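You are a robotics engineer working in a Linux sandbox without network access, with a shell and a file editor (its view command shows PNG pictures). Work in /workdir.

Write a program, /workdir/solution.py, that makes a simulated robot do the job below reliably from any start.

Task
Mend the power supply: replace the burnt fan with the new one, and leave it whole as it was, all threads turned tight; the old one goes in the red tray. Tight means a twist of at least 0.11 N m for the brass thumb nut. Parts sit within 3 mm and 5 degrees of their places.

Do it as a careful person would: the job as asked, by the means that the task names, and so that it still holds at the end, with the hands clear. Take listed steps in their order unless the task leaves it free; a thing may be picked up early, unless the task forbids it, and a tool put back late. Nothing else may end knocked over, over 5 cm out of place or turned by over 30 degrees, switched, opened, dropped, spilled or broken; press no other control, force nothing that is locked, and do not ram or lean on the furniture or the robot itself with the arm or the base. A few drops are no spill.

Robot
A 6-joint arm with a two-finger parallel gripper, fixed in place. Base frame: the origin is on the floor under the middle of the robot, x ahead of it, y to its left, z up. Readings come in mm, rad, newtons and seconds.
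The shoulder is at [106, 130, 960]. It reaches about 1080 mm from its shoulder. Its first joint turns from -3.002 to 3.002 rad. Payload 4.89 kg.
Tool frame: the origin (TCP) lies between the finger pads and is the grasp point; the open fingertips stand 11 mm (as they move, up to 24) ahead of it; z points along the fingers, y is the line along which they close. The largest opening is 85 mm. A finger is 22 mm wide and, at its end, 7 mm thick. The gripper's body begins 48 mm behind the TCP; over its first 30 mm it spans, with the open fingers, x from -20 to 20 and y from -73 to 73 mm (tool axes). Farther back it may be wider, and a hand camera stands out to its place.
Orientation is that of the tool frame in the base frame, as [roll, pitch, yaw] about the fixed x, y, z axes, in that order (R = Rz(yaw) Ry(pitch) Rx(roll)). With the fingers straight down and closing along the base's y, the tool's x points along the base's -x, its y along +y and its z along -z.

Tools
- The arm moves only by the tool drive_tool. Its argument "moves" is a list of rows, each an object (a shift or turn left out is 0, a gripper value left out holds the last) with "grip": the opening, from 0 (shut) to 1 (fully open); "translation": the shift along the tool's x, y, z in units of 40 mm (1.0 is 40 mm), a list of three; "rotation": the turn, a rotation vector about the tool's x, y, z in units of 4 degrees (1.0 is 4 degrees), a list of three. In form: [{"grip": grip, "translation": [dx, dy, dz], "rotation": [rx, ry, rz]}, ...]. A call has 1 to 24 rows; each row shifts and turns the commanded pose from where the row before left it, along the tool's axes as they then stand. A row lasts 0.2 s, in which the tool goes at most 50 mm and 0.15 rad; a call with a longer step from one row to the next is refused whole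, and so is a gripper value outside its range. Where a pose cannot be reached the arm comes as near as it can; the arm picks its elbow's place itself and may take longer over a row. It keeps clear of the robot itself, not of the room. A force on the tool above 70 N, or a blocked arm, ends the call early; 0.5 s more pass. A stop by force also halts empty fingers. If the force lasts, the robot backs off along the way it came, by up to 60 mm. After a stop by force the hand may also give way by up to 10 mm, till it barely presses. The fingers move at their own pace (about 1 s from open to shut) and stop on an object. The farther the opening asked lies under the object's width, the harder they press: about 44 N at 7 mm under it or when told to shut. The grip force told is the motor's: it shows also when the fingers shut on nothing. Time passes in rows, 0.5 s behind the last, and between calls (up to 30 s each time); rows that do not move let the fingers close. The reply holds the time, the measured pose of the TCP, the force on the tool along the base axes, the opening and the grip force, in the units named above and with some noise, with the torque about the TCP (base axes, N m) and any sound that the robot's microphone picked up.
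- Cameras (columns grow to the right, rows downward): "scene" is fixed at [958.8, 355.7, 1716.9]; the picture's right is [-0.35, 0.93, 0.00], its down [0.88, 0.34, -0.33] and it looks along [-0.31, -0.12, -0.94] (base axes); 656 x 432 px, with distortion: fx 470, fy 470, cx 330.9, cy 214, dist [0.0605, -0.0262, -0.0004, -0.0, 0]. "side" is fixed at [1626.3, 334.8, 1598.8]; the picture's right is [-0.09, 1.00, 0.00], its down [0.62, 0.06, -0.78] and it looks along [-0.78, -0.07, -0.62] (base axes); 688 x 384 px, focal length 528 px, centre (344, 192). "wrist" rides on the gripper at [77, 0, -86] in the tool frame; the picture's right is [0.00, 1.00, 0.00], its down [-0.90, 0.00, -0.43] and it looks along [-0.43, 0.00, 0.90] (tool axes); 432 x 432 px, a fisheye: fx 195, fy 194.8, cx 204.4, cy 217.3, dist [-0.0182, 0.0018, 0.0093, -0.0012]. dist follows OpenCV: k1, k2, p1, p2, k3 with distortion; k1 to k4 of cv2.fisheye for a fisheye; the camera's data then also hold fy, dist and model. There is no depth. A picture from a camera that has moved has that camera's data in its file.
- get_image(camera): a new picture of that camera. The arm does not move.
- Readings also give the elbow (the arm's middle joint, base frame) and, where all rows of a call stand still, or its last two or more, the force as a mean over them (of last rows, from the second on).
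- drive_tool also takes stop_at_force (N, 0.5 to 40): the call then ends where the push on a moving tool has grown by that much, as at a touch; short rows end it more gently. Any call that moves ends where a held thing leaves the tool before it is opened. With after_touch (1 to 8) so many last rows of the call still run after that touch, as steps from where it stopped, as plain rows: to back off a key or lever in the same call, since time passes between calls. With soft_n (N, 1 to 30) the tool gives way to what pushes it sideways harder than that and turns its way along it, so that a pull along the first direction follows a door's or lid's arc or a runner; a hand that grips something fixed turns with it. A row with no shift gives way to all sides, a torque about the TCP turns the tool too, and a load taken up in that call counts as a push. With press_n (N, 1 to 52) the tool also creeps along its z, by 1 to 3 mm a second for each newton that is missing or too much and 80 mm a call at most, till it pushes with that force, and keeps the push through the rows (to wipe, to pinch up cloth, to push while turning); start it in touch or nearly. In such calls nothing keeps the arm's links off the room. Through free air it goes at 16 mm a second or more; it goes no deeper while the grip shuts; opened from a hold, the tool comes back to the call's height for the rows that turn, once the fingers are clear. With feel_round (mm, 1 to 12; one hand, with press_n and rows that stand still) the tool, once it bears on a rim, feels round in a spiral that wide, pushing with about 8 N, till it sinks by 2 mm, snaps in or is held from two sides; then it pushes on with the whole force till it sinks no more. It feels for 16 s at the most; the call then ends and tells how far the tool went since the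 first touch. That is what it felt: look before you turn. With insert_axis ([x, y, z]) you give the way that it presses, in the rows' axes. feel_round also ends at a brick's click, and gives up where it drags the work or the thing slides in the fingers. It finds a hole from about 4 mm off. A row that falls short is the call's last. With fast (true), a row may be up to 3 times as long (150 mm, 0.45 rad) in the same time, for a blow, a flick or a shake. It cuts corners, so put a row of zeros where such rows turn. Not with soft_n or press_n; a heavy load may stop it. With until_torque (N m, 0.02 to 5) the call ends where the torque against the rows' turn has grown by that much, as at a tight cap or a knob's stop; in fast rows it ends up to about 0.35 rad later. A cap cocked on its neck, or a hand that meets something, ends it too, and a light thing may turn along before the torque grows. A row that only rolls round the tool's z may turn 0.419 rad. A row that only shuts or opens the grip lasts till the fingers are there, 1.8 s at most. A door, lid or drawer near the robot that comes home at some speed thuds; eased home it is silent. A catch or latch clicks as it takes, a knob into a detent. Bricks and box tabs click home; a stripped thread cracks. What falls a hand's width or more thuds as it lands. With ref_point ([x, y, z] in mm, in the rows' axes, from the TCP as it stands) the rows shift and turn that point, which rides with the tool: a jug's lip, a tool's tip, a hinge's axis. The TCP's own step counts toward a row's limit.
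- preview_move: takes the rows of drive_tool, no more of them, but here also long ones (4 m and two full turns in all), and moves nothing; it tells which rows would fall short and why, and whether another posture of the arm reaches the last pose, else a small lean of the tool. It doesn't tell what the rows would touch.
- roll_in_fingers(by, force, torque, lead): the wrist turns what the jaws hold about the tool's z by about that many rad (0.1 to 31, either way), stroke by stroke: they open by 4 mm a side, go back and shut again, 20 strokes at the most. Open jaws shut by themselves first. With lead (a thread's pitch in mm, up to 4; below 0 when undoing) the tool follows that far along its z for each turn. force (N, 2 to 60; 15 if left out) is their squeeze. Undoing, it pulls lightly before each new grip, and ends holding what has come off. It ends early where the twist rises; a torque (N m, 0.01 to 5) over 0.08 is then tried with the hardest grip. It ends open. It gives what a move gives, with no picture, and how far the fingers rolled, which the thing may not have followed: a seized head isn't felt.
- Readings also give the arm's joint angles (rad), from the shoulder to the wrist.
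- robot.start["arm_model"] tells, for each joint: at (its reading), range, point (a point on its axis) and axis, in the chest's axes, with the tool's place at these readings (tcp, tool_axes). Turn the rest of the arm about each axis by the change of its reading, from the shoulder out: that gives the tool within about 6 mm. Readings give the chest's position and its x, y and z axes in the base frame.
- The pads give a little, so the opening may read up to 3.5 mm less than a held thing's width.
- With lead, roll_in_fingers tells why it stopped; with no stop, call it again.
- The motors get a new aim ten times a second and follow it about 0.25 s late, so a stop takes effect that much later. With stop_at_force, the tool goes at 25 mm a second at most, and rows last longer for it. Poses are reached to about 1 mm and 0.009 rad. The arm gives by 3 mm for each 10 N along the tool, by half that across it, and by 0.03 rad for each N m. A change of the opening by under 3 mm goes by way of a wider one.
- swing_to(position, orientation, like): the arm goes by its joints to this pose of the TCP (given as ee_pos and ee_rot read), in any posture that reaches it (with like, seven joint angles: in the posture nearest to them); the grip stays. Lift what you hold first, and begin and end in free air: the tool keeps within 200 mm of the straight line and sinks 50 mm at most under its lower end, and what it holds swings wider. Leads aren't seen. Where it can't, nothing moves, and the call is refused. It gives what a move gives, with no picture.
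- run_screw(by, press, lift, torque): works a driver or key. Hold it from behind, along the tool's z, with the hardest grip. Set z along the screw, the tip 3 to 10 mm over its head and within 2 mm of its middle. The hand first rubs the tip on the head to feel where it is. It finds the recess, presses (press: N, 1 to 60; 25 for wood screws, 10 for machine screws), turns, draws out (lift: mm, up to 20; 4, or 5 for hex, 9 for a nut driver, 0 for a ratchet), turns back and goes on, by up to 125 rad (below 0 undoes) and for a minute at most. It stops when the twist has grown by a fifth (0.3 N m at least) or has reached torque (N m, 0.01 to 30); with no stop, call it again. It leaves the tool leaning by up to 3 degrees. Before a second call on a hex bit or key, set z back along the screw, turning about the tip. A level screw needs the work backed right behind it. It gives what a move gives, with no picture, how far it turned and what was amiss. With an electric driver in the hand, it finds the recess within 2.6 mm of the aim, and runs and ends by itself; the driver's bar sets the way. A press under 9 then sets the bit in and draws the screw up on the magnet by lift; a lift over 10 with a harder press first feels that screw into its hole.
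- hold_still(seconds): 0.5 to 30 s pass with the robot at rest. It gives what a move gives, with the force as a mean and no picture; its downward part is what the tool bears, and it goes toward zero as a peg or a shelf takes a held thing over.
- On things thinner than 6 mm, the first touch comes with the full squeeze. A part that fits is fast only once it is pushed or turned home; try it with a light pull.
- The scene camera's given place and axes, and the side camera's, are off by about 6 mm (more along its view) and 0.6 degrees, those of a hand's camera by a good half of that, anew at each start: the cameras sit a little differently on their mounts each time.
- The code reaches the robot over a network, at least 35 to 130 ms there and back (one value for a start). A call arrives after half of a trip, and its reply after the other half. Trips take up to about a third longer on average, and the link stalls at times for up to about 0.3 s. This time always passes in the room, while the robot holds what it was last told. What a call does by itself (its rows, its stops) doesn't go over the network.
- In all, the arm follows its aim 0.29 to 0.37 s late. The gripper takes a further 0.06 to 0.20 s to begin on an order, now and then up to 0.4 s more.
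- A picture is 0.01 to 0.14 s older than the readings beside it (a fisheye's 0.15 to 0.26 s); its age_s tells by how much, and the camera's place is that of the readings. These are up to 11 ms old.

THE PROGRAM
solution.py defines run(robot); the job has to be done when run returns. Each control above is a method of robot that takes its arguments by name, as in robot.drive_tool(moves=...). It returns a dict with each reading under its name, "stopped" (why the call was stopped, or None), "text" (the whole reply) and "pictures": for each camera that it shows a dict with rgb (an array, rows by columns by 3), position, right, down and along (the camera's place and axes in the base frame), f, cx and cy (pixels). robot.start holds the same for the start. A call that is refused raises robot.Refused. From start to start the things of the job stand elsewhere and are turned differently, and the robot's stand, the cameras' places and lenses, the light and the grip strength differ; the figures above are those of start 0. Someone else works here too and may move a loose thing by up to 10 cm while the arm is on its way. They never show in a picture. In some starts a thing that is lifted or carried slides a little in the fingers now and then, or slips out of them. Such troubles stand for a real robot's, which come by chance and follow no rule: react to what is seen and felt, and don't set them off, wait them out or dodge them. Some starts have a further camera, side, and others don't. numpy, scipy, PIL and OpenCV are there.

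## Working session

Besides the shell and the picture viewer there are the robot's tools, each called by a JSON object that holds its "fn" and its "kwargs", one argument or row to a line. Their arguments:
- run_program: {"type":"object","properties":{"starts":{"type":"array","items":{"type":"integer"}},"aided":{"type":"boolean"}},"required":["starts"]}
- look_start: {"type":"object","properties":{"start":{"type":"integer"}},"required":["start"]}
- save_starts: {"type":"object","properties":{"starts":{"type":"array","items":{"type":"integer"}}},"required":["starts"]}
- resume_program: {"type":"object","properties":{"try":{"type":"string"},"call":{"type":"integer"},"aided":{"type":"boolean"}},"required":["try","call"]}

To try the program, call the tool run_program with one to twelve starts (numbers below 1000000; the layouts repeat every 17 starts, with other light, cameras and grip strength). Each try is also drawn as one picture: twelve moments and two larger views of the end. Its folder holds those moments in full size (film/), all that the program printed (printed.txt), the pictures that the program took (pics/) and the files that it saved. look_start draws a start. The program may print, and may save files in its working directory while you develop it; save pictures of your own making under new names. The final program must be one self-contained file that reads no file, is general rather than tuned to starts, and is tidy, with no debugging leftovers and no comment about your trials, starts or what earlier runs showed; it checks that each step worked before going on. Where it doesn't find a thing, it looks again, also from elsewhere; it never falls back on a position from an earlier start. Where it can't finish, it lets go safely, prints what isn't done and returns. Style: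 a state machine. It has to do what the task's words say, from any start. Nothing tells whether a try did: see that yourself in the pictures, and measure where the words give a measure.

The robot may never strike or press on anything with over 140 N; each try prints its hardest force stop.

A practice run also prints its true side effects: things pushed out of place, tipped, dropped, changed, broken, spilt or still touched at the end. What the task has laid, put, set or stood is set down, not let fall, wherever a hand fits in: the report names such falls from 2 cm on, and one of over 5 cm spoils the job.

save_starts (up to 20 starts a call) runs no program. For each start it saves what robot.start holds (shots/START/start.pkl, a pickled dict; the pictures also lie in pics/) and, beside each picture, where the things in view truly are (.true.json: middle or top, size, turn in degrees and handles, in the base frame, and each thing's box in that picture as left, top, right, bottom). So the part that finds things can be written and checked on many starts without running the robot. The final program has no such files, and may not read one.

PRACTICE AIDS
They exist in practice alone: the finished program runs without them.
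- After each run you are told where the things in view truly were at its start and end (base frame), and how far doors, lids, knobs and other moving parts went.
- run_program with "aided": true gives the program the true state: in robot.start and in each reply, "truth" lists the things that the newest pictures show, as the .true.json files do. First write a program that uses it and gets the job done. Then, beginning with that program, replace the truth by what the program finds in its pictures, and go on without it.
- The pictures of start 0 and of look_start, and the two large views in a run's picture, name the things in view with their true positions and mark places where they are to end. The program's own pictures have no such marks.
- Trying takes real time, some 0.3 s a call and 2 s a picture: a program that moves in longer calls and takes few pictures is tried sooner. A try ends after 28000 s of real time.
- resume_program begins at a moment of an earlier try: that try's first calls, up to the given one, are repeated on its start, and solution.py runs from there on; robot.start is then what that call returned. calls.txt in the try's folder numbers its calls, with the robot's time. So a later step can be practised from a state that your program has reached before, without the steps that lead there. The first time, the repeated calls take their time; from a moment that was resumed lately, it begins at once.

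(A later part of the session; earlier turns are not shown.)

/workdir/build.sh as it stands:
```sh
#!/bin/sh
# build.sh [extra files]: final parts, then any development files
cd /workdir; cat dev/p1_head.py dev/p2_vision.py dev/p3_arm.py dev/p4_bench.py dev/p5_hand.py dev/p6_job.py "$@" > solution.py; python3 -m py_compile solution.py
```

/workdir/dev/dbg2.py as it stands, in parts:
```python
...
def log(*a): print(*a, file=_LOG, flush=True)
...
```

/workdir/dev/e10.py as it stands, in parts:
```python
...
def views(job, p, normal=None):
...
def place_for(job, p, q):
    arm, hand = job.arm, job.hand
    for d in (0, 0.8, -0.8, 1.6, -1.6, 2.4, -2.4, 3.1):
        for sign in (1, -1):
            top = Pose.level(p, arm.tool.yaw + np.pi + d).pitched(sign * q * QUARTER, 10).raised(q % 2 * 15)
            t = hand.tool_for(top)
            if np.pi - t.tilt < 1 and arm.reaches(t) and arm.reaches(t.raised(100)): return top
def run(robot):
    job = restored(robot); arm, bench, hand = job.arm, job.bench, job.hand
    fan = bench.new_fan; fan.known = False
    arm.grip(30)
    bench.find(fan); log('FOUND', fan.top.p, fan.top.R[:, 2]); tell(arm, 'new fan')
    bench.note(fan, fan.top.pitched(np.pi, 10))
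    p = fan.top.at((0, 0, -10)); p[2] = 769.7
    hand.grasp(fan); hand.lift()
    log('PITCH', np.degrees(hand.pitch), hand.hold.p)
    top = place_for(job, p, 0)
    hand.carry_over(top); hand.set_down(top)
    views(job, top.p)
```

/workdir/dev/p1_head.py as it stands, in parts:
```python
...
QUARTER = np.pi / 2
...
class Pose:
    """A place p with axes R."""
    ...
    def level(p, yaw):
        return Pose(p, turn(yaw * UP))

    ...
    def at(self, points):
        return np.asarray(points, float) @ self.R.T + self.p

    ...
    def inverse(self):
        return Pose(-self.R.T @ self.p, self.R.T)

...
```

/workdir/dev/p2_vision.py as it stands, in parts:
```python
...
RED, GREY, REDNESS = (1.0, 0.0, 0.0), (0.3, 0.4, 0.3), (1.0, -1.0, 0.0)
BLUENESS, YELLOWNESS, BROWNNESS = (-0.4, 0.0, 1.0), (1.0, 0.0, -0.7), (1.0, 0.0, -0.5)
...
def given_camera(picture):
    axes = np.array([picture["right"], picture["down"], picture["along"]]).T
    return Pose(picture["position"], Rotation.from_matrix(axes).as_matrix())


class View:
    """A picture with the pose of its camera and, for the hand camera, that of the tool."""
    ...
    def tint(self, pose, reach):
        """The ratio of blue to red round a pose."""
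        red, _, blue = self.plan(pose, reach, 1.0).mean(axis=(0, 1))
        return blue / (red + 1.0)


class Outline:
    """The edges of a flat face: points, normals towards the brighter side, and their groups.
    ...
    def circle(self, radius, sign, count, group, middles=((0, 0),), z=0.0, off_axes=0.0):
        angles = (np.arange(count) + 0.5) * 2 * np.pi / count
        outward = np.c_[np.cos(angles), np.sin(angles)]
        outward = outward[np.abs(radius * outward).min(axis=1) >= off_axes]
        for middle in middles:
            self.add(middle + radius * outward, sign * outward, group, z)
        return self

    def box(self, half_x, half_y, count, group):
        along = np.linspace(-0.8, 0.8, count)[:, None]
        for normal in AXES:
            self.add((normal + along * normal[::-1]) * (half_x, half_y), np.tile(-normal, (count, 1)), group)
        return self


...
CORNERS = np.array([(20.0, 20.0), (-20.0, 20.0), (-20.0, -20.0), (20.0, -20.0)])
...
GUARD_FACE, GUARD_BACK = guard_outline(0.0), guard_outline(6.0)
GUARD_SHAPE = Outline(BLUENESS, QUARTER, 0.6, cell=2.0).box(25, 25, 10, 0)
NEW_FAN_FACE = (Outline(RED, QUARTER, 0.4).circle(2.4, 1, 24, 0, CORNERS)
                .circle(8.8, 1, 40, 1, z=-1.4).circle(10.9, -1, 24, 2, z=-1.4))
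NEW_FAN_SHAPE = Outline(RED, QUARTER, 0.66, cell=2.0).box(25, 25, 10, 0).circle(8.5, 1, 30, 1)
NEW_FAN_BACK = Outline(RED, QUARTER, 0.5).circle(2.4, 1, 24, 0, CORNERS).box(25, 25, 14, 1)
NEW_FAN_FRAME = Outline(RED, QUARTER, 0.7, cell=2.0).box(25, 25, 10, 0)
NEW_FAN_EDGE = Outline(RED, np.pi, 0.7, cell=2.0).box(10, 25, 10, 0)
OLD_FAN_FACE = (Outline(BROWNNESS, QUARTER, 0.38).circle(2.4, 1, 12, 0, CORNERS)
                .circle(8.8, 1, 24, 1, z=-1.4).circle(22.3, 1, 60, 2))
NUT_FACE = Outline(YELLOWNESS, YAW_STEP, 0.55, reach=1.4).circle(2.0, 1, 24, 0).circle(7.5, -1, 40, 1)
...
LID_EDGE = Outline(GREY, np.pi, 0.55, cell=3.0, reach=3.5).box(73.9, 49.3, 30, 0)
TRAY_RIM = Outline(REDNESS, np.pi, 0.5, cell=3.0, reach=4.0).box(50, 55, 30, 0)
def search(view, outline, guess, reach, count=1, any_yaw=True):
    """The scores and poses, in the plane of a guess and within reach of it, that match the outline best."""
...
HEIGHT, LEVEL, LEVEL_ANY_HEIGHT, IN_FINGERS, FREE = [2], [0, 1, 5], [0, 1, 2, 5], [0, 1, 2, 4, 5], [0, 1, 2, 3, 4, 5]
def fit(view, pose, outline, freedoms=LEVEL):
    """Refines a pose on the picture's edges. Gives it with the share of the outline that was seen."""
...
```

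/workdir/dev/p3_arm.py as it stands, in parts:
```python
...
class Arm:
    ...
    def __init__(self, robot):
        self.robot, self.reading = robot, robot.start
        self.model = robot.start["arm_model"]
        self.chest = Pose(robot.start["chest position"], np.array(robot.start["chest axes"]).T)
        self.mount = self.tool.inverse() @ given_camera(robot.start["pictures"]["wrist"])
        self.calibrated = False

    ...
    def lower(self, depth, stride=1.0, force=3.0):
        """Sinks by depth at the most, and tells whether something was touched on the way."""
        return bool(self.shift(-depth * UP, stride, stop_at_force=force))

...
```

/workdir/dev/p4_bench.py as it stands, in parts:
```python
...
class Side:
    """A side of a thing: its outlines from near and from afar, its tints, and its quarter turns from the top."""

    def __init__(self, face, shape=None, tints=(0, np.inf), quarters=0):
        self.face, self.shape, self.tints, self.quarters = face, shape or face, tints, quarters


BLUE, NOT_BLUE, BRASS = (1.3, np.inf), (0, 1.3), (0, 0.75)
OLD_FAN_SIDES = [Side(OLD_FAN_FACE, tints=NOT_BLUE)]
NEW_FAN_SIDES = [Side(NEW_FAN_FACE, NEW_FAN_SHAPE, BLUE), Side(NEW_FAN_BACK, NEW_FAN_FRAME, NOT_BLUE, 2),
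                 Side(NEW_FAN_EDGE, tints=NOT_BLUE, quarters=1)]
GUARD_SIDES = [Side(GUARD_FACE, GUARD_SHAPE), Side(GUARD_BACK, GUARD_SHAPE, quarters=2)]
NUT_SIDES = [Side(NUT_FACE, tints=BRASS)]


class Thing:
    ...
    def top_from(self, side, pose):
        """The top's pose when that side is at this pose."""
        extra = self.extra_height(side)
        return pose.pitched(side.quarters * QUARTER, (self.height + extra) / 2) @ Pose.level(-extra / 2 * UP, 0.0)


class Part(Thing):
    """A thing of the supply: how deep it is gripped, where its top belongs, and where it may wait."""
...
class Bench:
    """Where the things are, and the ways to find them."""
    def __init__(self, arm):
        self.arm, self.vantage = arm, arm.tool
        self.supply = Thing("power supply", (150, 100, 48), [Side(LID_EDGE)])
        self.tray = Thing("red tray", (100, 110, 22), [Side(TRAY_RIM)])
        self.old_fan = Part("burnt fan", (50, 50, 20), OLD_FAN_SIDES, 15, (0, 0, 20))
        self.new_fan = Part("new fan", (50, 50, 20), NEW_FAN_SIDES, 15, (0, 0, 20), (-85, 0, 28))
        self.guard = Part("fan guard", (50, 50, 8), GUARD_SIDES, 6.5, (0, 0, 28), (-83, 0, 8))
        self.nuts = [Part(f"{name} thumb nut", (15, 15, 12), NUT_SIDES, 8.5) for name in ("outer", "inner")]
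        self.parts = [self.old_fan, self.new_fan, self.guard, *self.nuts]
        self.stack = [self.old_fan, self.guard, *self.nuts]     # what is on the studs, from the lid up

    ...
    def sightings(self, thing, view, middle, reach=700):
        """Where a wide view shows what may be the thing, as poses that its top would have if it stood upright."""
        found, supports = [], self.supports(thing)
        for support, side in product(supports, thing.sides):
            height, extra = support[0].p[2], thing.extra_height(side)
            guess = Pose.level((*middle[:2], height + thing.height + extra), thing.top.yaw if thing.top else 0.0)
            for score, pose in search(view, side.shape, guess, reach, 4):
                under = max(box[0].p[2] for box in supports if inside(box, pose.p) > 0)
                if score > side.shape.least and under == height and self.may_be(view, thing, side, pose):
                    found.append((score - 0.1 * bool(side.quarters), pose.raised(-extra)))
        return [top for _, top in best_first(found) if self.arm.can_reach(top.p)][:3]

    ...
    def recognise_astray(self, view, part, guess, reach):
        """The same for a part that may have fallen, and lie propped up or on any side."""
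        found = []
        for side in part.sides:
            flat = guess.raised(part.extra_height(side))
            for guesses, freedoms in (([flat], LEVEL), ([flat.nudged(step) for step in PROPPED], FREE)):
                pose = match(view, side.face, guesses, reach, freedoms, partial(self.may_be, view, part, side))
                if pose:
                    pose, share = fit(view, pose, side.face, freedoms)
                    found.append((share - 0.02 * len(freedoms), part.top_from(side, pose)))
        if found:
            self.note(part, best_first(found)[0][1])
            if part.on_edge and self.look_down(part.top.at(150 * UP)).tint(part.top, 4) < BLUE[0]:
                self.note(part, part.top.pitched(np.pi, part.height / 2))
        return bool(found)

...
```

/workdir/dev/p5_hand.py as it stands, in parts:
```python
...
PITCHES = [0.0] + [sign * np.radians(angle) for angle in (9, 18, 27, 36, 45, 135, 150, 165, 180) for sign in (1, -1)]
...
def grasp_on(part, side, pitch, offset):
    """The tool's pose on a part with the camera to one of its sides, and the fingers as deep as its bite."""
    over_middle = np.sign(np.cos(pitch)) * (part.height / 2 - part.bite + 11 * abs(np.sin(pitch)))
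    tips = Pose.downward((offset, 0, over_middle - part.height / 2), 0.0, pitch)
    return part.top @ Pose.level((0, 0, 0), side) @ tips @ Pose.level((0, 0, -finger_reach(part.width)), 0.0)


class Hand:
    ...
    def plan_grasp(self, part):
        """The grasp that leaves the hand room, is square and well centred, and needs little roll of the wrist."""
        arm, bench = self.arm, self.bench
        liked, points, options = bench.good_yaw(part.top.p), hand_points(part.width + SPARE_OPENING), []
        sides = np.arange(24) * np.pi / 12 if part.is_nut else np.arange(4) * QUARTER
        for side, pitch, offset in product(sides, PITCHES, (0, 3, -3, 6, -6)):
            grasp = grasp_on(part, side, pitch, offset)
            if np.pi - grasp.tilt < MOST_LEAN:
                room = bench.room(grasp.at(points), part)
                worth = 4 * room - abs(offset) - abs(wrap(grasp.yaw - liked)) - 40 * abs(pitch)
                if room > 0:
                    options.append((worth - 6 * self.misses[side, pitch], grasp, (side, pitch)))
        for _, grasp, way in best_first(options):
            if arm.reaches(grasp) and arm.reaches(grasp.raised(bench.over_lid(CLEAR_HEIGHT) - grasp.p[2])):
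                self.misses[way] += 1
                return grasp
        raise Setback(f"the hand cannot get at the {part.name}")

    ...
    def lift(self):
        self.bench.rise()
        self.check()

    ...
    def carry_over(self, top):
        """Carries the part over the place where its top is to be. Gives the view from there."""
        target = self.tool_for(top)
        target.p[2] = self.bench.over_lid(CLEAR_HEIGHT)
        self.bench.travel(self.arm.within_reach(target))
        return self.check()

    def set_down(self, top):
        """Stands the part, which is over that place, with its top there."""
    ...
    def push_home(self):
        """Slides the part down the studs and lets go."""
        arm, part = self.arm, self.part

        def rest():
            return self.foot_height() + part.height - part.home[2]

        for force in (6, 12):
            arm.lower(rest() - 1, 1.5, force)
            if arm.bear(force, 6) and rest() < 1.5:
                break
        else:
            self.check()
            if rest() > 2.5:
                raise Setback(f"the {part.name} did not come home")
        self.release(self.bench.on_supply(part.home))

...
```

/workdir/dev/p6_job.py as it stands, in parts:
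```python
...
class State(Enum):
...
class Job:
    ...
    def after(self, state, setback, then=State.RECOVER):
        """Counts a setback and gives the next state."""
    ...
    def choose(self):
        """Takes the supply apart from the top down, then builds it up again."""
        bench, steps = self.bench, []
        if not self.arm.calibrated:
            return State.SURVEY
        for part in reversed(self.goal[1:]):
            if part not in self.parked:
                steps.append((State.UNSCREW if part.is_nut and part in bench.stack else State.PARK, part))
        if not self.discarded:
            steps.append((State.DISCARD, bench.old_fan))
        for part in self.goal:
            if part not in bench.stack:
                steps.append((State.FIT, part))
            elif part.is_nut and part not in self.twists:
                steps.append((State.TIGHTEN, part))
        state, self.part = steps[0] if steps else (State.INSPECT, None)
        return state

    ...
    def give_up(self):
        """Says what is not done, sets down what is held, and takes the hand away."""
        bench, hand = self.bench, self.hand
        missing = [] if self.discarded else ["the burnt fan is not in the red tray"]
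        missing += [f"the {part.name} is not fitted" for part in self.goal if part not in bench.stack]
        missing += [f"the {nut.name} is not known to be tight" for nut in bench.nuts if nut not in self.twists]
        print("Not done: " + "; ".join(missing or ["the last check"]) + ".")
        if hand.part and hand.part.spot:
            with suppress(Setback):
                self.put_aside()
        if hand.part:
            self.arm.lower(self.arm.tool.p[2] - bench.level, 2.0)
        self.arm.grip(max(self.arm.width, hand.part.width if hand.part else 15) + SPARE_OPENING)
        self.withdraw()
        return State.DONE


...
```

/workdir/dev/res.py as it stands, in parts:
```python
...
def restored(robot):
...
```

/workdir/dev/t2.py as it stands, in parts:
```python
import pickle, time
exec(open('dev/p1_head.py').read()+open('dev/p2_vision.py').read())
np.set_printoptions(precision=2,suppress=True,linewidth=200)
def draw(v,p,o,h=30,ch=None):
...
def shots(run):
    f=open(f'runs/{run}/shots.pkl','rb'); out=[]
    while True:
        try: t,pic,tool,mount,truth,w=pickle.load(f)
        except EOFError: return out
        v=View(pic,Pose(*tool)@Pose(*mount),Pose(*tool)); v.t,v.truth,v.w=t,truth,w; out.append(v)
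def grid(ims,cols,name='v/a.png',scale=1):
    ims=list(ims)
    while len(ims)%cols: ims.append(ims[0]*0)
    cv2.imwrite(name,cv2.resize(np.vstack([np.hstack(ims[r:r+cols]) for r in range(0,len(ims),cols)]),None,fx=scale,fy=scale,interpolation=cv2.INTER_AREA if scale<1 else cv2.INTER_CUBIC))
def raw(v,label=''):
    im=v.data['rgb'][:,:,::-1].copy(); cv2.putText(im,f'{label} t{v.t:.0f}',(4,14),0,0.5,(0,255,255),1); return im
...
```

```bash
cd /workdir; cut -c1-250 runs/022_start32/log.txt | head -60; cat > /tmp/a.py <<'EOF'
exec(open('dev/t2.py').read())
S=shots('022_start32'); print(len(S))
for v in S: print([t for t in v.truth if t['name']=='new fan'])
grid([raw(v,f'#{k}') for k,v in enumerate(S)],3,scale=1)
EOF
python3 /tmp/a.py
```

```text
  . 679.6 drive 1 {} [447.0, 786.8, 877.0] [3.138, 0.787, -0.471] F [0.4, -0.6, -0.3] Tz 0.01 w 49.8 45.3 j7 -2.025  
  . 683.3 drive 14 {} [432.9, 800.5, 948.6] [3.141, -0.004, -2.012] F [-0.7, 0.7, -0.2] Tz -0.04 w 49.8 45.5 j7 -0.147  
  . 684.2 drive 1 {} [432.9, 800.4, 948.7] [3.141, -0.004, -2.01] F [-0.4, -0.3, 0.3] Tz -0.02 w 49.8 45.6 j7 -0.148  
  # shot 0 [('power', [572.0, 597.0, 791.0], -6.0, 0), ('new f', [434.0, 802.0, 926.0], -115.0, 135), ('blue ', [534.0, 602.0, 802.0], -6.0, 0), ('brass', [568.0, 576.0, 804.0], 173.0, 0), ('brass', [572.0, 619.0, 804.0], 174.0, 0), ('burnt', [722.0,
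    search NEW_FAN_SHAPE 200 [(0.59, [564.0, 934.0, 770.0]), (0.56, [265.0, 907.0, 770.0]), (0.55, [510.0, 922.0, 770.0]), (0.51, [451.0, 956.0, 770.0])]
    search NEW_FAN_FRAME 200 [(0.61, [474.0, 975.0, 770.0]), (0.58, [473.0, 872.0, 770.0]), (0.57, [293.0, 920.0, 770.0]), (0.57, [534.0, 947.0, 770.0])]
    search NEW_FAN_EDGE 200 [(0.76, [492.0, 858.0, 800.0]), (0.71, [476.0, 894.0, 800.0]), (0.69, [533.0, 644.0, 800.0]), (0.67, [519.0, 933.0, 800.0])]
    search NEW_FAN_SHAPE 200 [(0.55, [427.0, 844.0, 818.0]), (0.55, [291.0, 877.0, 818.0]), (0.54, [463.0, 869.0, 818.0]), (0.51, [483.0, 831.0, 818.0])]
    search NEW_FAN_FRAME 200 [(0.7, [463.0, 869.0, 818.0]), (0.62, [474.0, 828.0, 818.0]), (0.62, [291.0, 858.0, 818.0]), (0.61, [521.0, 624.0, 818.0])]
    search NEW_FAN_EDGE 200 [(0.79, [556.0, 921.0, 848.0]), (0.74, [416.0, 841.0, 848.0]), (0.71, [511.0, 662.0, 848.0]), (0.71, [475.0, 815.0, 848.0])]
    search NEW_FAN_SHAPE 200 [(0.57, [276.0, 895.0, 794.0]), (0.56, [491.0, 845.0, 794.0]), (0.56, [533.0, 628.0, 794.0]), (0.54, [470.0, 883.0, 794.0])]
    search NEW_FAN_FRAME 200 [(0.7, [470.0, 883.0, 794.0]), (0.67, [517.0, 930.0, 794.0]), (0.63, [553.0, 836.0, 794.0]), (0.61, [461.0, 954.0, 794.0])]
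    search NEW_FAN_EDGE 200 [(0.7, [522.0, 653.0, 824.0]), (0.7, [567.0, 939.0, 824.0]), (0.69, [424.0, 834.0, 824.0]), (0.69, [434.0, 866.0, 824.0])]
    search NEW_FAN_SHAPE 200 [(0.53, [427.0, 839.0, 826.0]), (0.53, [295.0, 872.0, 826.0]), (0.5, [462.0, 863.0, 826.0]), (0.5, [511.0, 639.0, 826.0])]
    search NEW_FAN_FRAME 200 [(0.63, [285.0, 876.0, 826.0]), (0.62, [470.0, 825.0, 826.0]), (0.61, [462.0, 863.0, 826.0]), (0.6, [514.0, 628.0, 826.0])]
    search NEW_FAN_EDGE 200 [(0.81, [549.0, 913.0, 856.0]), (0.75, [508.0, 664.0, 856.0]), (0.72, [471.0, 812.0, 856.0]), (0.72, [416.0, 837.0, 856.0])]
  . 687.4 drive 4 {} [493.7, 858.6, 948.0] [-3.136, 0.3, -2.033] F [0.0, 0.3, -0.3] Tz -0.01 w 49.8 45.6 j7 -0.148  
  . 691.3 drive 15 {'stop_at_force': 8.0} [491.4, 858.4, 878.1] [3.138, 0.253, -2.044] F [-0.6, -1.1, -0.4] Tz 0.01 w 49.8 45.5 j7 -0.138  
  . 692.3 drive 1 {} [491.4, 858.4, 878.0] [3.138, 0.253, -2.044] F [0.3, 0.3, 0.0] Tz 0.01 w 49.8 45.4 j7 -0.138  
  # shot 1 [('power', [572.0, 597.0, 791.0], -6.0, 0), ('new f', [495.0, 865.0, 857.0], -117.0, 121), ('blue ', [534.0, 602.0, 802.0], -6.0, 0), ('brass', [568.0, 576.0, 804.0], 173.0, 0), ('brass', [572.0, 619.0, 804.0], 174.0, 0), ('burnt', [722.0,
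    match NEW_FAN_FACE 30 [(0.2, [520.0, 870.0, 770.0]), (0.15, [484.0, 833.0, 770.0])] NONE tint 0.96
    match NEW_FAN_FACE 30 [(0.33, [517.0, 874.0, 781.0]), (0.33, [514.0, 860.0, 798.0])] NONE tint 0.98
    match NEW_FAN_BACK 30 [(0.24, [520.0, 871.0, 770.0]), (0.19, [484.0, 887.0, 770.0])] NONE tint 0.96
    match NEW_FAN_BACK 30 [(0.42, [502.0, 882.0, 800.0]), (0.4, [502.0, 883.0, 799.0])] NONE tint 1.08
    match NEW_FAN_EDGE 30 [(0.48, [516.0, 877.0, 800.0]), (0.44, [486.0, 882.0, 800.0])] NONE tint 1.08
    fit NEW_FAN_EDGE [0, 1, 2, 3, 4, 5] [491.66 886.69 820.35] 152.7 tilt 2.2 share 0.8 tool [-10.07  12.44  62.19]
    match NEW_FAN_EDGE 30 [(0.74, [492.0, 886.0, 820.0]), (0.73, [493.0, 888.0, 818.0])] OK tint 1.00
    fit NEW_FAN_EDGE [0, 1, 2, 3, 4, 5] [491.22 885.68 821.54] 152.7 tilt 2.7 share 0.8 tool [-9.3  12.38 60.76]
  . 703.0 drive 7 {} [348.1, 957.8, 877.8] [3.142, 0.406, -1.862] F [0.2, 0.4, 0.2] Tz -0.01 w 49.8 46.1 j7 -0.138  
  . 703.9 drive 1 {} [348.1, 957.8, 877.7] [3.142, 0.406, -1.862] F [0.1, -0.2, 0.9] Tz -0.01 w 49.8 45.8 j7 -0.138  
  # shot 2 [('power', [572.0, 597.0, 791.0], -6.0, 0), ('new f', [351.0, 968.0, 858.0], -106.0, 112), ('blue ', [534.0, 602.0, 802.0], -6.0, 0), ('brass', [568.0, 576.0, 804.0], 173.0, 0), ('brass', [572.0, 619.0, 804.0], 174.0, 0), ('burnt', [722.0,
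FOUND [499.57 880.06 796.57] [ 0.89 -0.46  0.  ]
TRUTH [('new fan', [351.0, 968.0, 858.0], -106.0, 112)]
3
[{'name': 'new fan', 'centre': [434.0, 802.0, 926.0], 'size': [50.0, 50.0, 20.0], 'yaw': -115.0, 'tilt': 135, 'foot_top_z': [901.0, 951.0]}]
[{'name': 'new fan', 'centre': [495.0, 865.0, 857.0], 'size': [50.0, 50.0, 20.0], 'yaw': -117.0, 'tilt': 121, 'foot_top_z': [830.0, 883.0]}]
[{'name': 'new fan', 'centre': [351.0, 968.0, 858.0], 'size': [50.0, 50.0, 20.0], 'yaw': -106.0, 'tilt': 112, 'foot_top_z': [831.0, 885.0]}]
```

View /workdir/v/a.png

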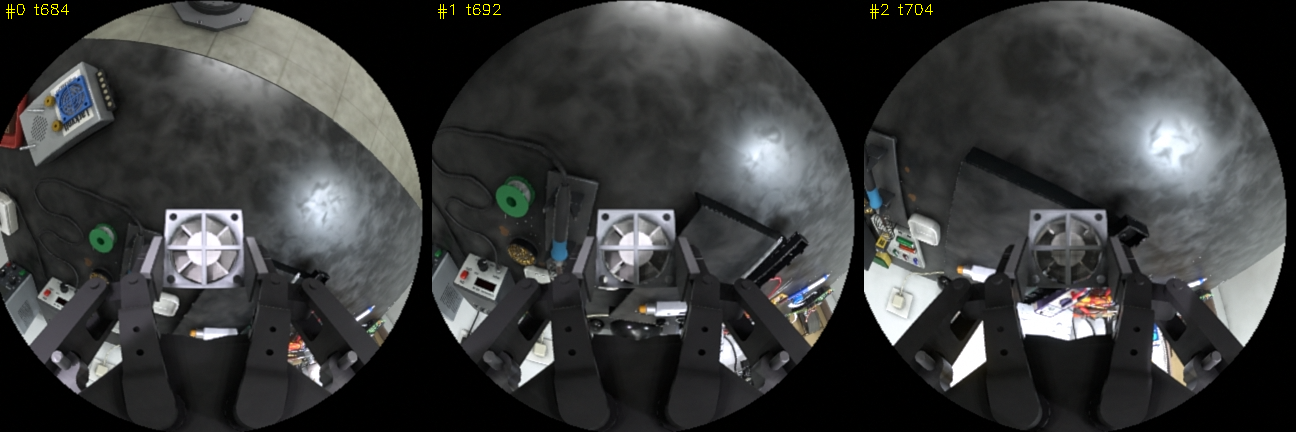

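```bash
cd /workdir; python3 - <<'EOF'
s=open('dev/e10.py').read()
i=s.index('def run(robot)')
s=s[:i]+'''def run(robot):
    job = restored(robot); arm, bench, hand = job.arm, job.bench, job.hand
    fan = bench.new_fan; fan.known = False
    p = np.array([432, 795, 769.7])
    hand.part = fan
    g = grasp_on(Part('', (50, 50, 20), NEW_FAN_SIDES, 15), 0, 0, 0) if False else None
    fan.top = Pose.level((0, 0, 0), 0)
    for pitch in (np.radians(135), -np.radians(135)):
        hold = grasp_on(fan, 0, pitch, 0).inverse()
        hand.hold = hold
        log('HOLD', hold.p, (arm.tool @ hold).R[:, 2], (arm.tool @ hold).at((0, 0, -10)))
        if abs((arm.tool @ hold).tilt - QUARTER) < 0.1 and (arm.tool @ hold).R[1, 2] > 0: break
    fan.top = arm.tool @ hand.hold
    hand.lift()
    log('PITCH', np.degrees(hand.pitch), hand.hold.p)
    top = place_for(job, p, 2)
    hand.carry_over(top); hand.set_down(top)
    views(job, top.at((0, 0, -20)))
'''
open('dev/e10.py','w').write(s)
EOF
./build.sh dev/dbg2.py dev/res.py dev/e10.py
```

```text
(no output)
```

{"fn": "resume_program", "kwargs": {
  "try": "021_start32",
  "call": 206,
  "aided": true
}}

```text
start 32: the program ran to its end; ended at 723 s after 25 calls; force stops 0; side effects: none; picture: runs/023_start32/film.png
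truly, at the start (base frame, mm): power supply module middle [572.0, 597.0, 791.0], turned -6.0 degrees; new fan middle [431.0, 795.0, 760.0], turned 61.0 degrees; blue fan guard middle [614.0, 593.0, 822.0], turned -6.0 degrees; brass thumb nut middle [592.0, 575.0, 832.0], turned -6.0 degrees; brass thumb nut middle [636.0, 611.0, 832.0], turned -6.0 degrees; burnt fan middle [614.0, 593.0, 808.0], turned -6.0 degrees; red tray top [722.0, 488.0, 754.0], turned -41.0 degrees
truly, at the end (base frame, mm): power supply module middle [572.0, 597.0, 791.0], turned -6.0 degrees; new fan middle [433.0, 794.0, 760.0], turned -27.0 degrees; blue fan guard middle [534.0, 602.0, 802.0], turned -6.0 degrees; brass thumb nut middle [568.0, 576.0, 804.0], turned 173.0 degrees; brass thumb nut middle [572.0, 619.0, 804.0], turned 174.0 degrees; burnt fan middle [722.0, 488.0, 764.0], turned 49.0 degrees; red tray top [722.0, 488.0, 754.0], turned -41.0 degrees
```

```bash
cd /workdir; grep "HOLD\|PITCH\|TRUTH" runs/023_start32/log.txt | cut -c1-150; cat > /tmp/a.py <<'EOF'
exec(open('dev/t2.py').read())
S=shots('023_start32'); print(len(S))
ims=[]
for v in S[2:]:
    t=[t for t in v.truth if t['name']=='new fan'][0]
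    p=Pose.level((*t['centre'][:2],769.7),np.radians(t['yaw']))
    p,q=fit(v,p,NEW_FAN_BACK); print(p.p,q)
    ims.append(draw(v,p,NEW_FAN_BACK,h=32))
grid(ims,4,scale=1)
EOF
python3 /tmp/a.py
```

```text
HOLD [-9.04  0.   29.84] [-0.89  0.45 -0.  ] [431.41 794.7  862.29]
PITCH 135.0 [-9.04  0.   29.84]
TRUTH [('new fan', [433.0, 794.0, 760.0], -27.0, 180), ('blue fan guard', [534.0, 602.0, 802.0], -6.0, 0), ('burnt fan', [722.0, 488.0, 764.0], 49.0, 
TRUTH [('new fan', [433.0, 794.0, 760.0], -27.0, 180), ('blue fan guard', [534.0, 602.0, 802.0], -6.0, 0), ('burnt fan', [722.0, 488.0, 764.0], 49.0, 
TRUTH [('new fan', [433.0, 794.0, 760.0], -27.0, 180), ('blue fan guard', [534.0, 602.0, 802.0], -6.0, 0), ('burnt fan', [722.0, 488.0, 764.0], 49.0, 
TRUTH [('new fan', [433.0, 794.0, 760.0], -27.0, 180), ('blue fan guard', [534.0, 602.0, 802.0], -6.0, 0), ('burnt fan', [722.0, 488.0, 764.0], 49.0, 
6
[432.93 793.6  769.7 ] 0.6907894736842105
swell [-0.39 -0.28] clear [0.98 0.88]
[433.13 794.88 769.7 ] 0.7631578947368421
swell [-0.4  -0.42] clear [0.98 0.86]
[433.11 794.19 769.7 ] 0.6776315789473685
swell [-0.19 -0.37] clear [0.99 1.  ]
[432.99 794.49 769.7 ] 0.8552631578947368
swell [-0.35 -0.38] clear [0.98 0.98]
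```

View /workdir/v/a.png

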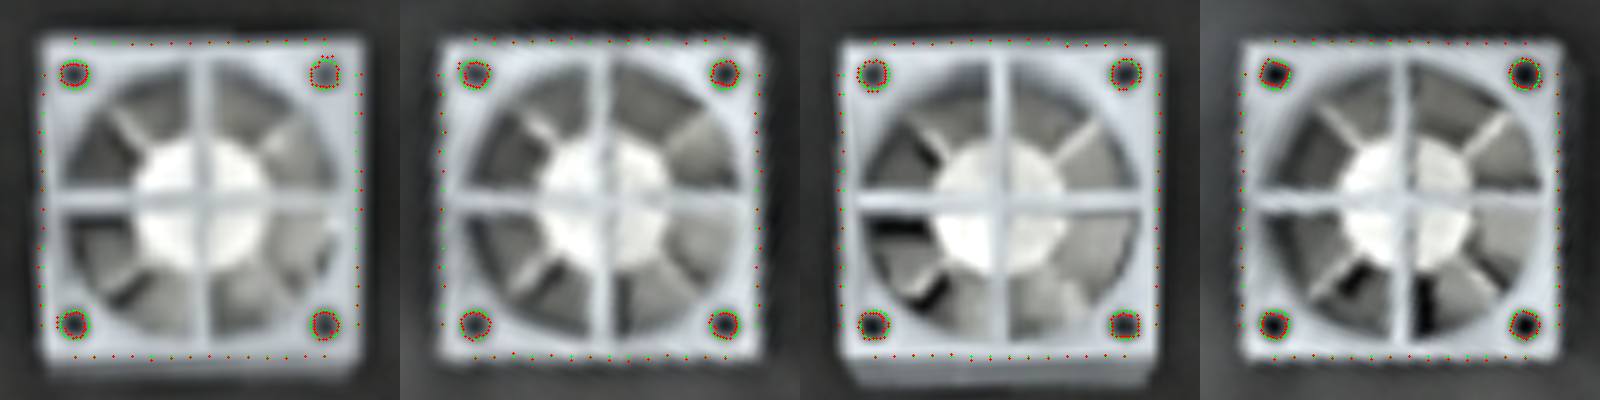

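```bash
cd /workdir; ls runs/021_start32/pics/*scene.png runs/023_start32/pics/*scene.png runs/018_start32/pics/*scene.png runs/019_start32/pics/*scene.png; cat runs/021_start32/pics/$(ls runs/021_start32/pics | grep scene.json | tail -1); ls shots | head -30
cat > dev/t26.py <<'EOF'
exec(open('dev/t2.py').read())
import json,glob
from PIL import Image
def scene(path):
    d=json.load(open(path[:-4]+'.json')); d['rgb']=np.array(Image.open(path).convert('RGB'))
    return View(d,given_camera(d))
def mid(v):
    a=v.camera.R[:,2]; return v.camera.p+a*(750-v.camera.p[2])/a[2]
def rank(v,o,z,true=None,middle=None,reach=700):
    m=mid(v) if middle is None else middle
    hits=search(v,o,Pose.level((m[0],m[1],z),0),reach,5)
    t=[round(float(s),2) for s,p in hits if true is not None and np.linalg.norm(p.p[:2]-true[:2])<25]
    f=[(round(float(s),2),round(float(v.tint(p,4)),1)) for s,p in hits if true is None or np.linalg.norm(p.p[:2]-true[:2])>=25][:2]
    return t,f
EOF
```

```text
runs/018_start32/pics/000_scene.png
runs/018_start32/pics/001_scene.png
runs/018_start32/pics/246_scene.png
runs/018_start32/pics/265_scene.png
runs/021_start32/pics/223_scene.png
runs/023_start32/pics/259_scene.png
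{"position": [614.0, 591.9, 1765.7], "right": [-0.2605, 0.9655, 0.0], "down": [0.9336, 0.2519, -0.2547], "along": [-0.2459, -0.0663, -0.967], "f": 396.7, "cx": 330.9, "cy": 214.0, "fy": 396.7, "dist": [0.0605, -0.0262, -0.0004, -0.0, 0], "model": "radial", "age_s": 0.033}0
1
10
11
12
13
14
15
16
2
3
4
5
6
7
8
9ls: cannot access 'runs/019_start32/pics/*scene.png': No such file or directory
```

```bash
cd /workdir; cat > /tmp/a.py <<'EOF'
exec(open('dev/t26.py').read())
EDGE2=Outline(RED,np.pi,0.7,cell=2.0).box(10,25,10,0)
EDGE1=Outline(RED,np.pi,0.7,cell=1.0).box(10,25,14,0)
BACKSH=Outline(RED,QUARTER,0.66,cell=2.0).box(25,25,10,0).circle(10.5,-1,20,1).circle(22,1,24,2,off_axes=4)
BACKSH2=Outline(RED,QUARTER,0.66,cell=2.0).box(25,25,10,0).circle(10.5,-1,24,1)
GS1=GUARD_SHAPE
GS2=Outline(BLUENESS,QUARTER,0.6,cell=2.0).box(25,25,10,0).circle(22,1,24,1,off_axes=4)
print('edge scene', rank(scene('runs/021_start32/pics/223_scene.png'),EDGE2,800,np.array([432,795])))
for o in (NEW_FAN_FRAME,BACKSH,BACKSH2): print('back scene', rank(scene('runs/023_start32/pics/259_scene.png'),o,770,np.array([432,795])))
for o in (GUARD_FACE,GS1,GS2): print('guard scene', rank(scene('runs/018_start32/pics/246_scene.png'),o,758,np.array([812,607])))
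S=shots('021_start32')
for k in (5,6,7):
    for o in (EDGE2,EDGE1): print('edge wrist',k, rank(S[k],o,799.7,np.array([432,795]),np.array([432,795]),200))
S=shots('023_start32')
for k in (2,3):
    for o in (NEW_FAN_FRAME,BACKSH,BACKSH2): print('back wrist',k, rank(S[k],o,769.7,np.array([432,795]),np.array([432,795]),200))
S=shots('019_start32')
for k in (1,2,3):
    for o in (GUARD_FACE,GS1,GS2): print('guard wrist',k, rank(S[k],o,757.7,np.array([812,607]),np.array([812,607]),200))
print('clutter')
for n in range(17):
    v=scene(glob.glob(f'shots/{n}/pics/*scene.png')[0])
    tr=json.load(open(glob.glob(f'shots/{n}/pics/*scene.true.json')[0])); tr=tr if isinstance(tr,list) else tr['things']
    P={t['name']:np.array(t['centre']) for t in tr if 'centre' in t}
    print(n,'edge',rank(v,EDGE2,800)[1],'back',rank(v,BACKSH,770,P['new fan']),'guard',rank(v,GS1,826,P['blue fan guard']),rank(v,GS2,826,P['blue fan guard']))
EOF
python3 /tmp/a.py
```

```text
edge scene ([0.92], [(0.7, 0.9), (0.69, 0.9)])
back scene ([0.93], [(0.79, 0.9), (0.59, 0.4)])
back scene ([0.9], [(0.48, 0.9), (0.43, 1.0)])
back scene ([0.92], [(0.7, 0.9), (0.57, 1.0)])
guard scene ([0.79], [(0.27, 0.7), (0.23, 0.9)])
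guard scene ([0.83], [(0.74, 0.9), (0.6, 0.9)])
guard scene ([0.84], [(0.48, 0.9), (0.48, 0.9)])
edge wrist 5 ([0.95], [(0.7, 1.0), (0.69, 1.1)])
edge wrist 5 ([0.94], [(0.64, 1.0), (0.63, 1.0)])
edge wrist 6 ([0.93], [(0.79, 1.0), (0.69, 1.0)])
edge wrist 6 ([0.93], [(0.67, 1.1), (0.62, 1.0)])
edge wrist 7 ([0.95], [(0.73, 1.1), (0.63, 0.9)])
edge wrist 7 ([0.95], [(0.62, 1.1), (0.59, 0.9)])
back wrist 2 ([0.95], [(0.58, 1.1), (0.54, 1.1)])
back wrist 2 ([0.92], [(0.43, 1.1), (0.36, 1.1)])
back wrist 2 ([0.93], [(0.53, 1.1), (0.49, 1.0)])
back wrist 3 ([0.95], [(0.66, 1.1), (0.58, 1.0)])
back wrist 3 ([0.91], [(0.45, 1.1), (0.41, 1.0)])
back wrist 3 ([0.93], [(0.62, 1.1), (0.55, 1.0)])
guard wrist 1 ([0.57], [(0.15, 0.9), (0.15, 1.0)])
guard wrist 1 ([0.66], [(0.65, 1.0), (0.52, 1.0)])
guard wrist 1 ([0.58], [(0.42, 1.0), (0.41, 0.5)])
guard wrist 2 ([0.62], [(0.18, 1.0), (0.18, 1.0)])
guard wrist 2 ([0.73], [(0.58, 0.6), (0.57, 1.0)])
guard wrist 2 ([0.76], [(0.44, 0.6), (0.43, 1.0)])
guard wrist 3 ([0.65], [(0.15, 1.0), (0.14, 1.0)])
guard wrist 3 ([0.62], [(0.63, 1.0), (0.61, 1.0)])
guard wrist 3 ([0.63], [(0.46, 1.0), (0.46, 1.0)])
clutter
0 edge [(0.8, 0.8), (0.77, 0.8)] back ([0.78], [(0.49, 0.3), (0.47, 0.8)]) guard ([0.59], [(0.89, 1.9), (0.62, 1.2)]) ([0.49, 0.45], [(0.85, 1.9), (0.51, 1.4)])
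1 edge [(0.8, 0.8), (0.79, 0.9)] back ([0.76], [(0.5, 0.8), (0.47, 0.9)]) guard ([], [(0.9, 2.2), (0.63, 0.8)]) ([0.47], [(0.87, 2.2), (0.51, 0.8)])
2 edge [(0.8, 1.0), (0.79, 0.9)] back ([0.69], [(0.49, 0.9), (0.41, 1.0)]) guard ([0.6], [(0.92, 2.8), (0.6, 0.9)]) ([0.51], [(0.88, 2.8), (0.55, 0.9)])
3 edge [(0.79, 1.1), (0.73, 1.1)] back ([0.72], [(0.48, 1.0), (0.4, 1.1)]) guard ([0.7], [(0.93, 2.9), (0.58, 1.1)]) ([0.5], [(0.89, 2.9), (0.49, 1.2)])
4 edge [(0.8, 0.9), (0.79, 0.9)] back ([0.79], [(0.47, 0.9), (0.38, 0.4)]) guard ([], [(0.92, 2.1), (0.64, 0.9)]) ([0.45], [(0.91, 2.1), (0.43, 0.9)])
5 edge [(0.78, 0.8), (0.73, 0.8)] back ([0.72], [(0.47, 0.8), (0.37, 0.3)]) guard ([0.59], [(0.9, 2.2), (0.67, 1.6)]) ([0.52], [(0.87, 2.2), (0.47, 1.9)])
6 edge [(0.83, 0.7), (0.81, 0.9)] back ([0.73], [(0.53, 0.9), (0.46, 0.9)]) guard ([], [(0.92, 2.6), (0.75, 0.9)]) ([], [(0.85, 2.6), (0.57, 0.9)])
7 edge [(0.79, 0.9), (0.75, 1.0)] back ([0.71], [(0.52, 1.0), (0.51, 0.9)]) guard ([], [(0.92, 2.6), (0.72, 1.7)]) ([0.53], [(0.86, 2.6), (0.5, 1.7)])
8 edge [(0.82, 0.9), (0.81, 0.9)] back ([0.65], [(0.54, 0.6), (0.49, 0.9)]) guard ([], [(0.91, 2.5), (0.69, 0.9)]) ([0.49], [(0.8, 2.5), (0.56, 0.9)])
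9 edge [(0.8, 0.9), (0.68, 0.9)] back ([0.77], [(0.45, 0.9), (0.42, 0.9)]) guard ([0.66], [(0.9, 2.5), (0.59, 1.2)]) ([0.49], [(0.86, 2.5), (0.47, 1.2)])
10 edge [(0.81, 0.9), (0.8, 0.9)] back ([0.58], [(0.57, 0.9), (0.48, 0.9)]) guard ([], [(0.92, 2.7), (0.72, 0.9)]) ([0.51], [(0.84, 2.7), (0.57, 0.9)])
11 edge [(0.83, 0.9), (0.78, 0.9)] back ([0.73], [(0.61, 0.9), (0.51, 0.9)]) guard ([], [(0.93, 2.8), (0.74, 0.9)]) ([0.55], [(0.88, 2.8), (0.57, 0.9)])
12 edge [(0.79, 0.8), (0.78, 0.8)] back ([0.7], [(0.5, 0.8), (0.39, 0.9)]) guard ([0.58], [(0.9, 2.3), (0.6, 1.7)]) ([0.52], [(0.86, 2.3), (0.52, 1.8)])
13 edge [(0.8, 1.0), (0.78, 1.0)] back ([0.75], [(0.47, 0.9), (0.43, 1.0)]) guard ([0.62], [(0.91, 2.7), (0.62, 0.9)]) ([0.55], [(0.89, 2.7), (0.56, 0.9)])
14 edge [(0.81, 0.8), (0.76, 0.8)] back ([0.73], [(0.52, 0.8), (0.49, 0.8)]) guard ([], [(0.91, 2.1), (0.69, 0.8)]) ([], [(0.87, 2.1), (0.59, 0.8)])
15 edge [(0.82, 0.9), (0.77, 1.0)] back ([0.66], [(0.51, 0.9), (0.47, 0.9)]) guard ([], [(0.89, 2.3), (0.71, 0.9)]) ([], [(0.8, 2.3), (0.57, 0.9)])
16 edge [(0.8, 0.8), (0.78, 0.8)] back ([0.71], [(0.51, 0.8), (0.46, 0.5)]) guard ([], [(0.89, 2.1), (0.66, 0.8)]) ([], [(0.85, 2.1), (0.55, 0.8)])
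```

```bash
cd /workdir; cat > dev/sub.py <<'EOF'
def sub(path, old, new):
    s=open(path).read()
    assert s.count(old)==1, (path, old, s.count(old))
    open(path,'w').write(s.replace(old,new))
P1,P2,P3,P4,P5,P6=[f'/workdir/dev/{n}.py' for n in ('p1_head','p2_vision','p3_arm','p4_bench','p5_hand','p6_job')]
EOF
python3 - <<'EOF'
exec(open('/workdir/dev/sub.py').read())
sub(P2,'''GUARD_SHAPE = Outline(BLUENESS, QUARTER, 0.6, cell=2.0).box(25, 25, 10, 0)
''','')
sub(P2,'''NEW_FAN_BACK = Outline(RED, QUARTER, 0.5).circle(2.4, 1, 24, 0, CORNERS).box(25, 25, 14, 1)
NEW_FAN_FRAME = Outline(RED, QUARTER, 0.7, cell=2.0).box(25, 25, 10, 0)
NEW_FAN_EDGE = Outline(RED, np.pi, 0.7, cell=2.0).box(10, 25, 10, 0)
''','''NEW_FAN_BACK = (Outline(RED, QUARTER, 0.55).circle(2.4, 1, 16, 0, CORNERS)
                .circle(22.3, 1, 52, 1, off_axes=2.5).circle(10.9, -1, 32, 2, z=-2.5, off_axes=2.5))
NEW_FAN_BACK_SHAPE = (Outline(RED, QUARTER, 0.66, cell=2.0).box(25, 25, 10, 0)
                      .circle(22, 1, 24, 1, off_axes=4).circle(10.5, -1, 20, 2))
NEW_FAN_EDGE = Outline(RED, np.pi, 0.86, cell=2.0).box(10, 25, 10, 0)
''')
sub(P4,'''    def __init__(self, face, shape=None, tints=(0, np.inf), quarters=0):
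        self.face, self.shape, self.tints, self.quarters = face, shape or face, tints, quarters
''','''    def __init__(self, face, shape, tints=(0, np.inf), quarters=0):
        self.face, self.shape, self.tints, self.quarters = face, shape, tints, quarters
''')
sub(P4,'''OLD_FAN_SIDES = [Side(OLD_FAN_FACE, tints=NOT_BLUE)]
NEW_FAN_SIDES = [Side(NEW_FAN_FACE, NEW_FAN_SHAPE, BLUE), Side(NEW_FAN_BACK, NEW_FAN_FRAME, NOT_BLUE, 2),
                 Side(NEW_FAN_EDGE, tints=NOT_BLUE, quarters=1)]
GUARD_SIDES = [Side(GUARD_FACE, GUARD_SHAPE), Side(GUARD_BACK, GUARD_SHAPE, quarters=2)]
NUT_SIDES = [Side(NUT_FACE, tints=BRASS)]
''','''OLD_FAN_SIDES = [Side(OLD_FAN_FACE, OLD_FAN_FACE, NOT_BLUE)]
NEW_FAN_SIDES = [Side(NEW_FAN_FACE, NEW_FAN_SHAPE, BLUE), Side(NEW_FAN_EDGE, NEW_FAN_EDGE, NOT_BLUE, 1),
                 Side(NEW_FAN_BACK, NEW_FAN_BACK_SHAPE, NOT_BLUE, 2)]
GUARD_SIDES = [Side(GUARD_FACE, GUARD_FACE), Side(GUARD_BACK, None, quarters=2)]
NUT_SIDES = [Side(NUT_FACE, NUT_FACE, BRASS)]
''')
sub(P4,'[Side(LID_EDGE)]','[Side(LID_EDGE, LID_EDGE)]')
sub(P4,'[Side(TRAY_RIM)]','[Side(TRAY_RIM, TRAY_RIM)]')
sub(P4,'product(supports, thing.sides):','product(supports, [side for side in thing.sides if side.shape]):')
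EOF
cat > dev/t27.py <<'EOF'
exec(open('dev/t26.py').read())
exec(open('dev/p3_arm.py').read()+open('dev/p4_bench.py').read())
_fit=fit
def fit(view,pose,o,fr=LEVEL):
    p,q=_fit(view,pose,o,fr); LOGF.append((NAMES[id(o)],len(fr),round(q,2))); return p,q
NAMES={id(v):k for k,v in list(globals().items()) if isinstance(v,Outline)}; LOGF=[]
class FA:
    calibrated=True; tool=None
def astray(v,name,xyz,yaw=0.3):
    b=Bench(FA()); part=getattr(b,name); b.look_down=lambda *a,**k: v; LOGF.clear(); t=time.time()
    ok=b.recognise_astray(v,part,Pose.level(xyz,yaw),30)
    print(name, ok and (part.top.at((0,0,-part.height/2)), round(np.degrees(part.top.tilt),1)), LOGF[1::2], round(time.time()-t,1))
EOF
cat > /tmp/a.py <<'EOF'
exec(open('dev/t27.py').read())
S=shots('019_start32')
for k in (4,5,6): astray(S[k],'guard',(815,603,757.7))
S=shots('023_start32')
for k in (4,5): astray(S[k],'new_fan',(435,797,769.7))
S=shots('021_start32')
astray(S[1],'new_fan',(435,797,769.7))
for k in (6,7): astray(S[k],'new_fan',(435,797,769.7))
S=shots('018_start32')
astray(S[33],'guard',(536,603,805.7))
EOF
python3 /tmp/a.py
```

```text
guard (array([812.03, 606.73, 760.48]), np.float64(164.6)) [('GUARD_FACE', 6, 0.6), ('GUARD_BACK', 6, 0.83)] 6.0
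guard (array([812.08, 607.15, 760.91]), np.float64(164.9)) [('GUARD_FACE', 6, 0.5), ('GUARD_BACK', 3, 0.34), ('GUARD_BACK', 6, 0.82)] 6.2
guard (array([811.93, 607.16, 760.95]), np.float64(164.7)) [('GUARD_FACE', 3, 0.3), ('GUARD_FACE', 6, 0.49), ('GUARD_BACK', 3, 0.35), ('GUARD_BACK', 6, 0.78)] 6.5
new_fan (array([432.97, 794.04, 759.7 ]), np.float64(180.0)) [('NEW_FAN_BACK', 3, 0.64), ('NEW_FAN_BACK', 6, 0.69)] 8.1
new_fan (array([433.42, 794.15, 760.98]), np.float64(179.3)) [('NEW_FAN_BACK', 3, 0.67), ('NEW_FAN_BACK', 6, 0.76)] 8.0
new_fan (array([431.55, 794.47, 759.7 ]), np.float64(0.0)) [('NEW_FAN_FACE', 3, 0.83), ('NEW_FAN_FACE', 6, 0.8), ('NEW_FAN_EDGE', 6, 0.57)] 7.7
new_fan (array([432.3 , 795.09, 774.7 ]), np.float64(90.0)) [('NEW_FAN_EDGE', 3, 0.93), ('NEW_FAN_EDGE', 6, 0.97)] 7.6
new_fan (array([431.89, 795.12, 774.7 ]), np.float64(90.0)) [('NEW_FAN_EDGE', 3, 0.95), ('NEW_FAN_EDGE', 6, 0.93)] 7.7
guard (array([533.69, 601.45, 801.7 ]), np.float64(0.0)) [('GUARD_FACE', 3, 0.76), ('GUARD_FACE', 6, 0.79), ('GUARD_BACK', 3, 0.65), ('GUARD_BACK', 6, 0.72)] 5.9
```

```bash
cd /workdir; python3 - <<'EOF'
exec(open('/workdir/dev/sub.py').read())
sub(P4,'''                    found.append((share - 0.02 * len(freedoms), part.top_from(side, pose)))
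''','''                    doubt = 0.02 * len(freedoms) + 0.3 * (side.quarters == 1)
                    found.append((share - doubt, part.top_from(side, pose)))
''')
sub(P5,'''        for side, pitch, offset in product(sides, PITCHES, (0, 3, -3, 6, -6)):
''','''        for side, pitch, offset in product(sides, [0.0] if part in bench.stack else PITCHES, (0, 3, -3, 6, -6)):
''')
sub(P5,'''            if rest() > 2.5:
''','''            if abs(rest()) > 2.5:
''')
sub(P6,'''        missing += [f"the {part.name} is not fitted" for part in self.goal if part not in bench.stack]
        missing += [f"the {nut.name} is not known to be tight" for nut in bench.nuts if nut not in self.twists]
''','''        for part in self.goal:
            if part not in bench.stack:
                missing.append(f"the {part.name} is not fitted")
            elif part.is_nut and part not in self.twists:
                missing.append(f"the {part.name} is not known to be tight")
''')
s=open('dev/e10.py').read()
i=s.index('def run(robot)')
open('dev/e11.py','w').write(s[:i]+'''def go_until(job, state, cond):
    while state is not State.DONE and not (state is State.CHOOSE and cond()):
        try: state = getattr(job, state.name.lower())()
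        except (Setback, ValueError) as setback: state = job.after(state, setback)
''')
EOF
cat > dev/e10.py <<'EOF'
def run(robot):
    job = restored(robot); arm, bench, hand = job.arm, job.bench, job.hand
    go_until(job, State.RECOVER, lambda: bench.guard in bench.stack)
EOF
python3 dev/mkres.py 018_start32 679.7 > dev/res.py; ./build.sh dev/dbg2.py dev/res.py dev/e11.py dev/e10.py
```

```text
679.6 fan guard None ['new fan']
```

{"fn": "resume_program", "kwargs": {
  "try": "018_start32",
  "call": 216,
  "aided": true
}}

```text
start 32: the program ran to its end; ended at 1484 s after 219 calls; force stops 0; side effects: none; picture: runs/024_start32/film.png
truly, at the start (base frame, mm): power supply module middle [572.0, 597.0, 791.0], turned -6.0 degrees; new fan middle [431.0, 795.0, 760.0], turned 61.0 degrees; blue fan guard middle [614.0, 593.0, 822.0], turned -6.0 degrees; brass thumb nut middle [592.0, 575.0, 832.0], turned -6.0 degrees; brass thumb nut middle [636.0, 611.0, 832.0], turned -6.0 degrees; burnt fan middle [614.0, 593.0, 808.0], turned -6.0 degrees; red tray top [722.0, 488.0, 754.0], turned -41.0 degrees
truly, at the end (base frame, mm): power supply module middle [572.0, 597.0, 791.0], turned -6.0 degrees; new fan middle [614.0, 593.0, 808.0], turned -6.0 degrees; blue fan guard middle [531.0, 601.0, 802.0], turned 174.0 degrees; brass thumb nut middle [568.0, 576.0, 804.0], turned 173.0 degrees; brass thumb nut middle [572.0, 619.0, 804.0], turned 174.0 degrees; burnt fan middle [722.0, 488.0, 764.0], turned 49.0 degrees; red tray top [722.0, 488.0, 754.0], turned -41.0 degrees
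truly, parts that move: station power switch turns from -12 (shut) to 12 (open) degrees: -12 at the start, -12 to -12 on the way, -12 at the end; temperature dial turns from -125 (shut) to 125 (open) degrees: -125 at the start, -125 to -125 on the way, -125 at the end; top grey drawer unit drawer slides from 0 (shut) to 455 (open) mm: 0 at the start, 0 to 0 on the way, 0 at the end
FIT: something was in the way
FIT: something was in the way
FIT: the fan guard is held askew
FIT: the fan guard was not found
FIT: the fan guard was not found
FIT: the fan guard was not found
FIT: the fan guard was not found
FIT: the fan guard was not found
FIT: the fan guard was not found
FIT: the fan guard was not found
Not done: the fan guard is not fitted; the outer thumb nut is not fitted; the inner thumb nut is not fitted.
```

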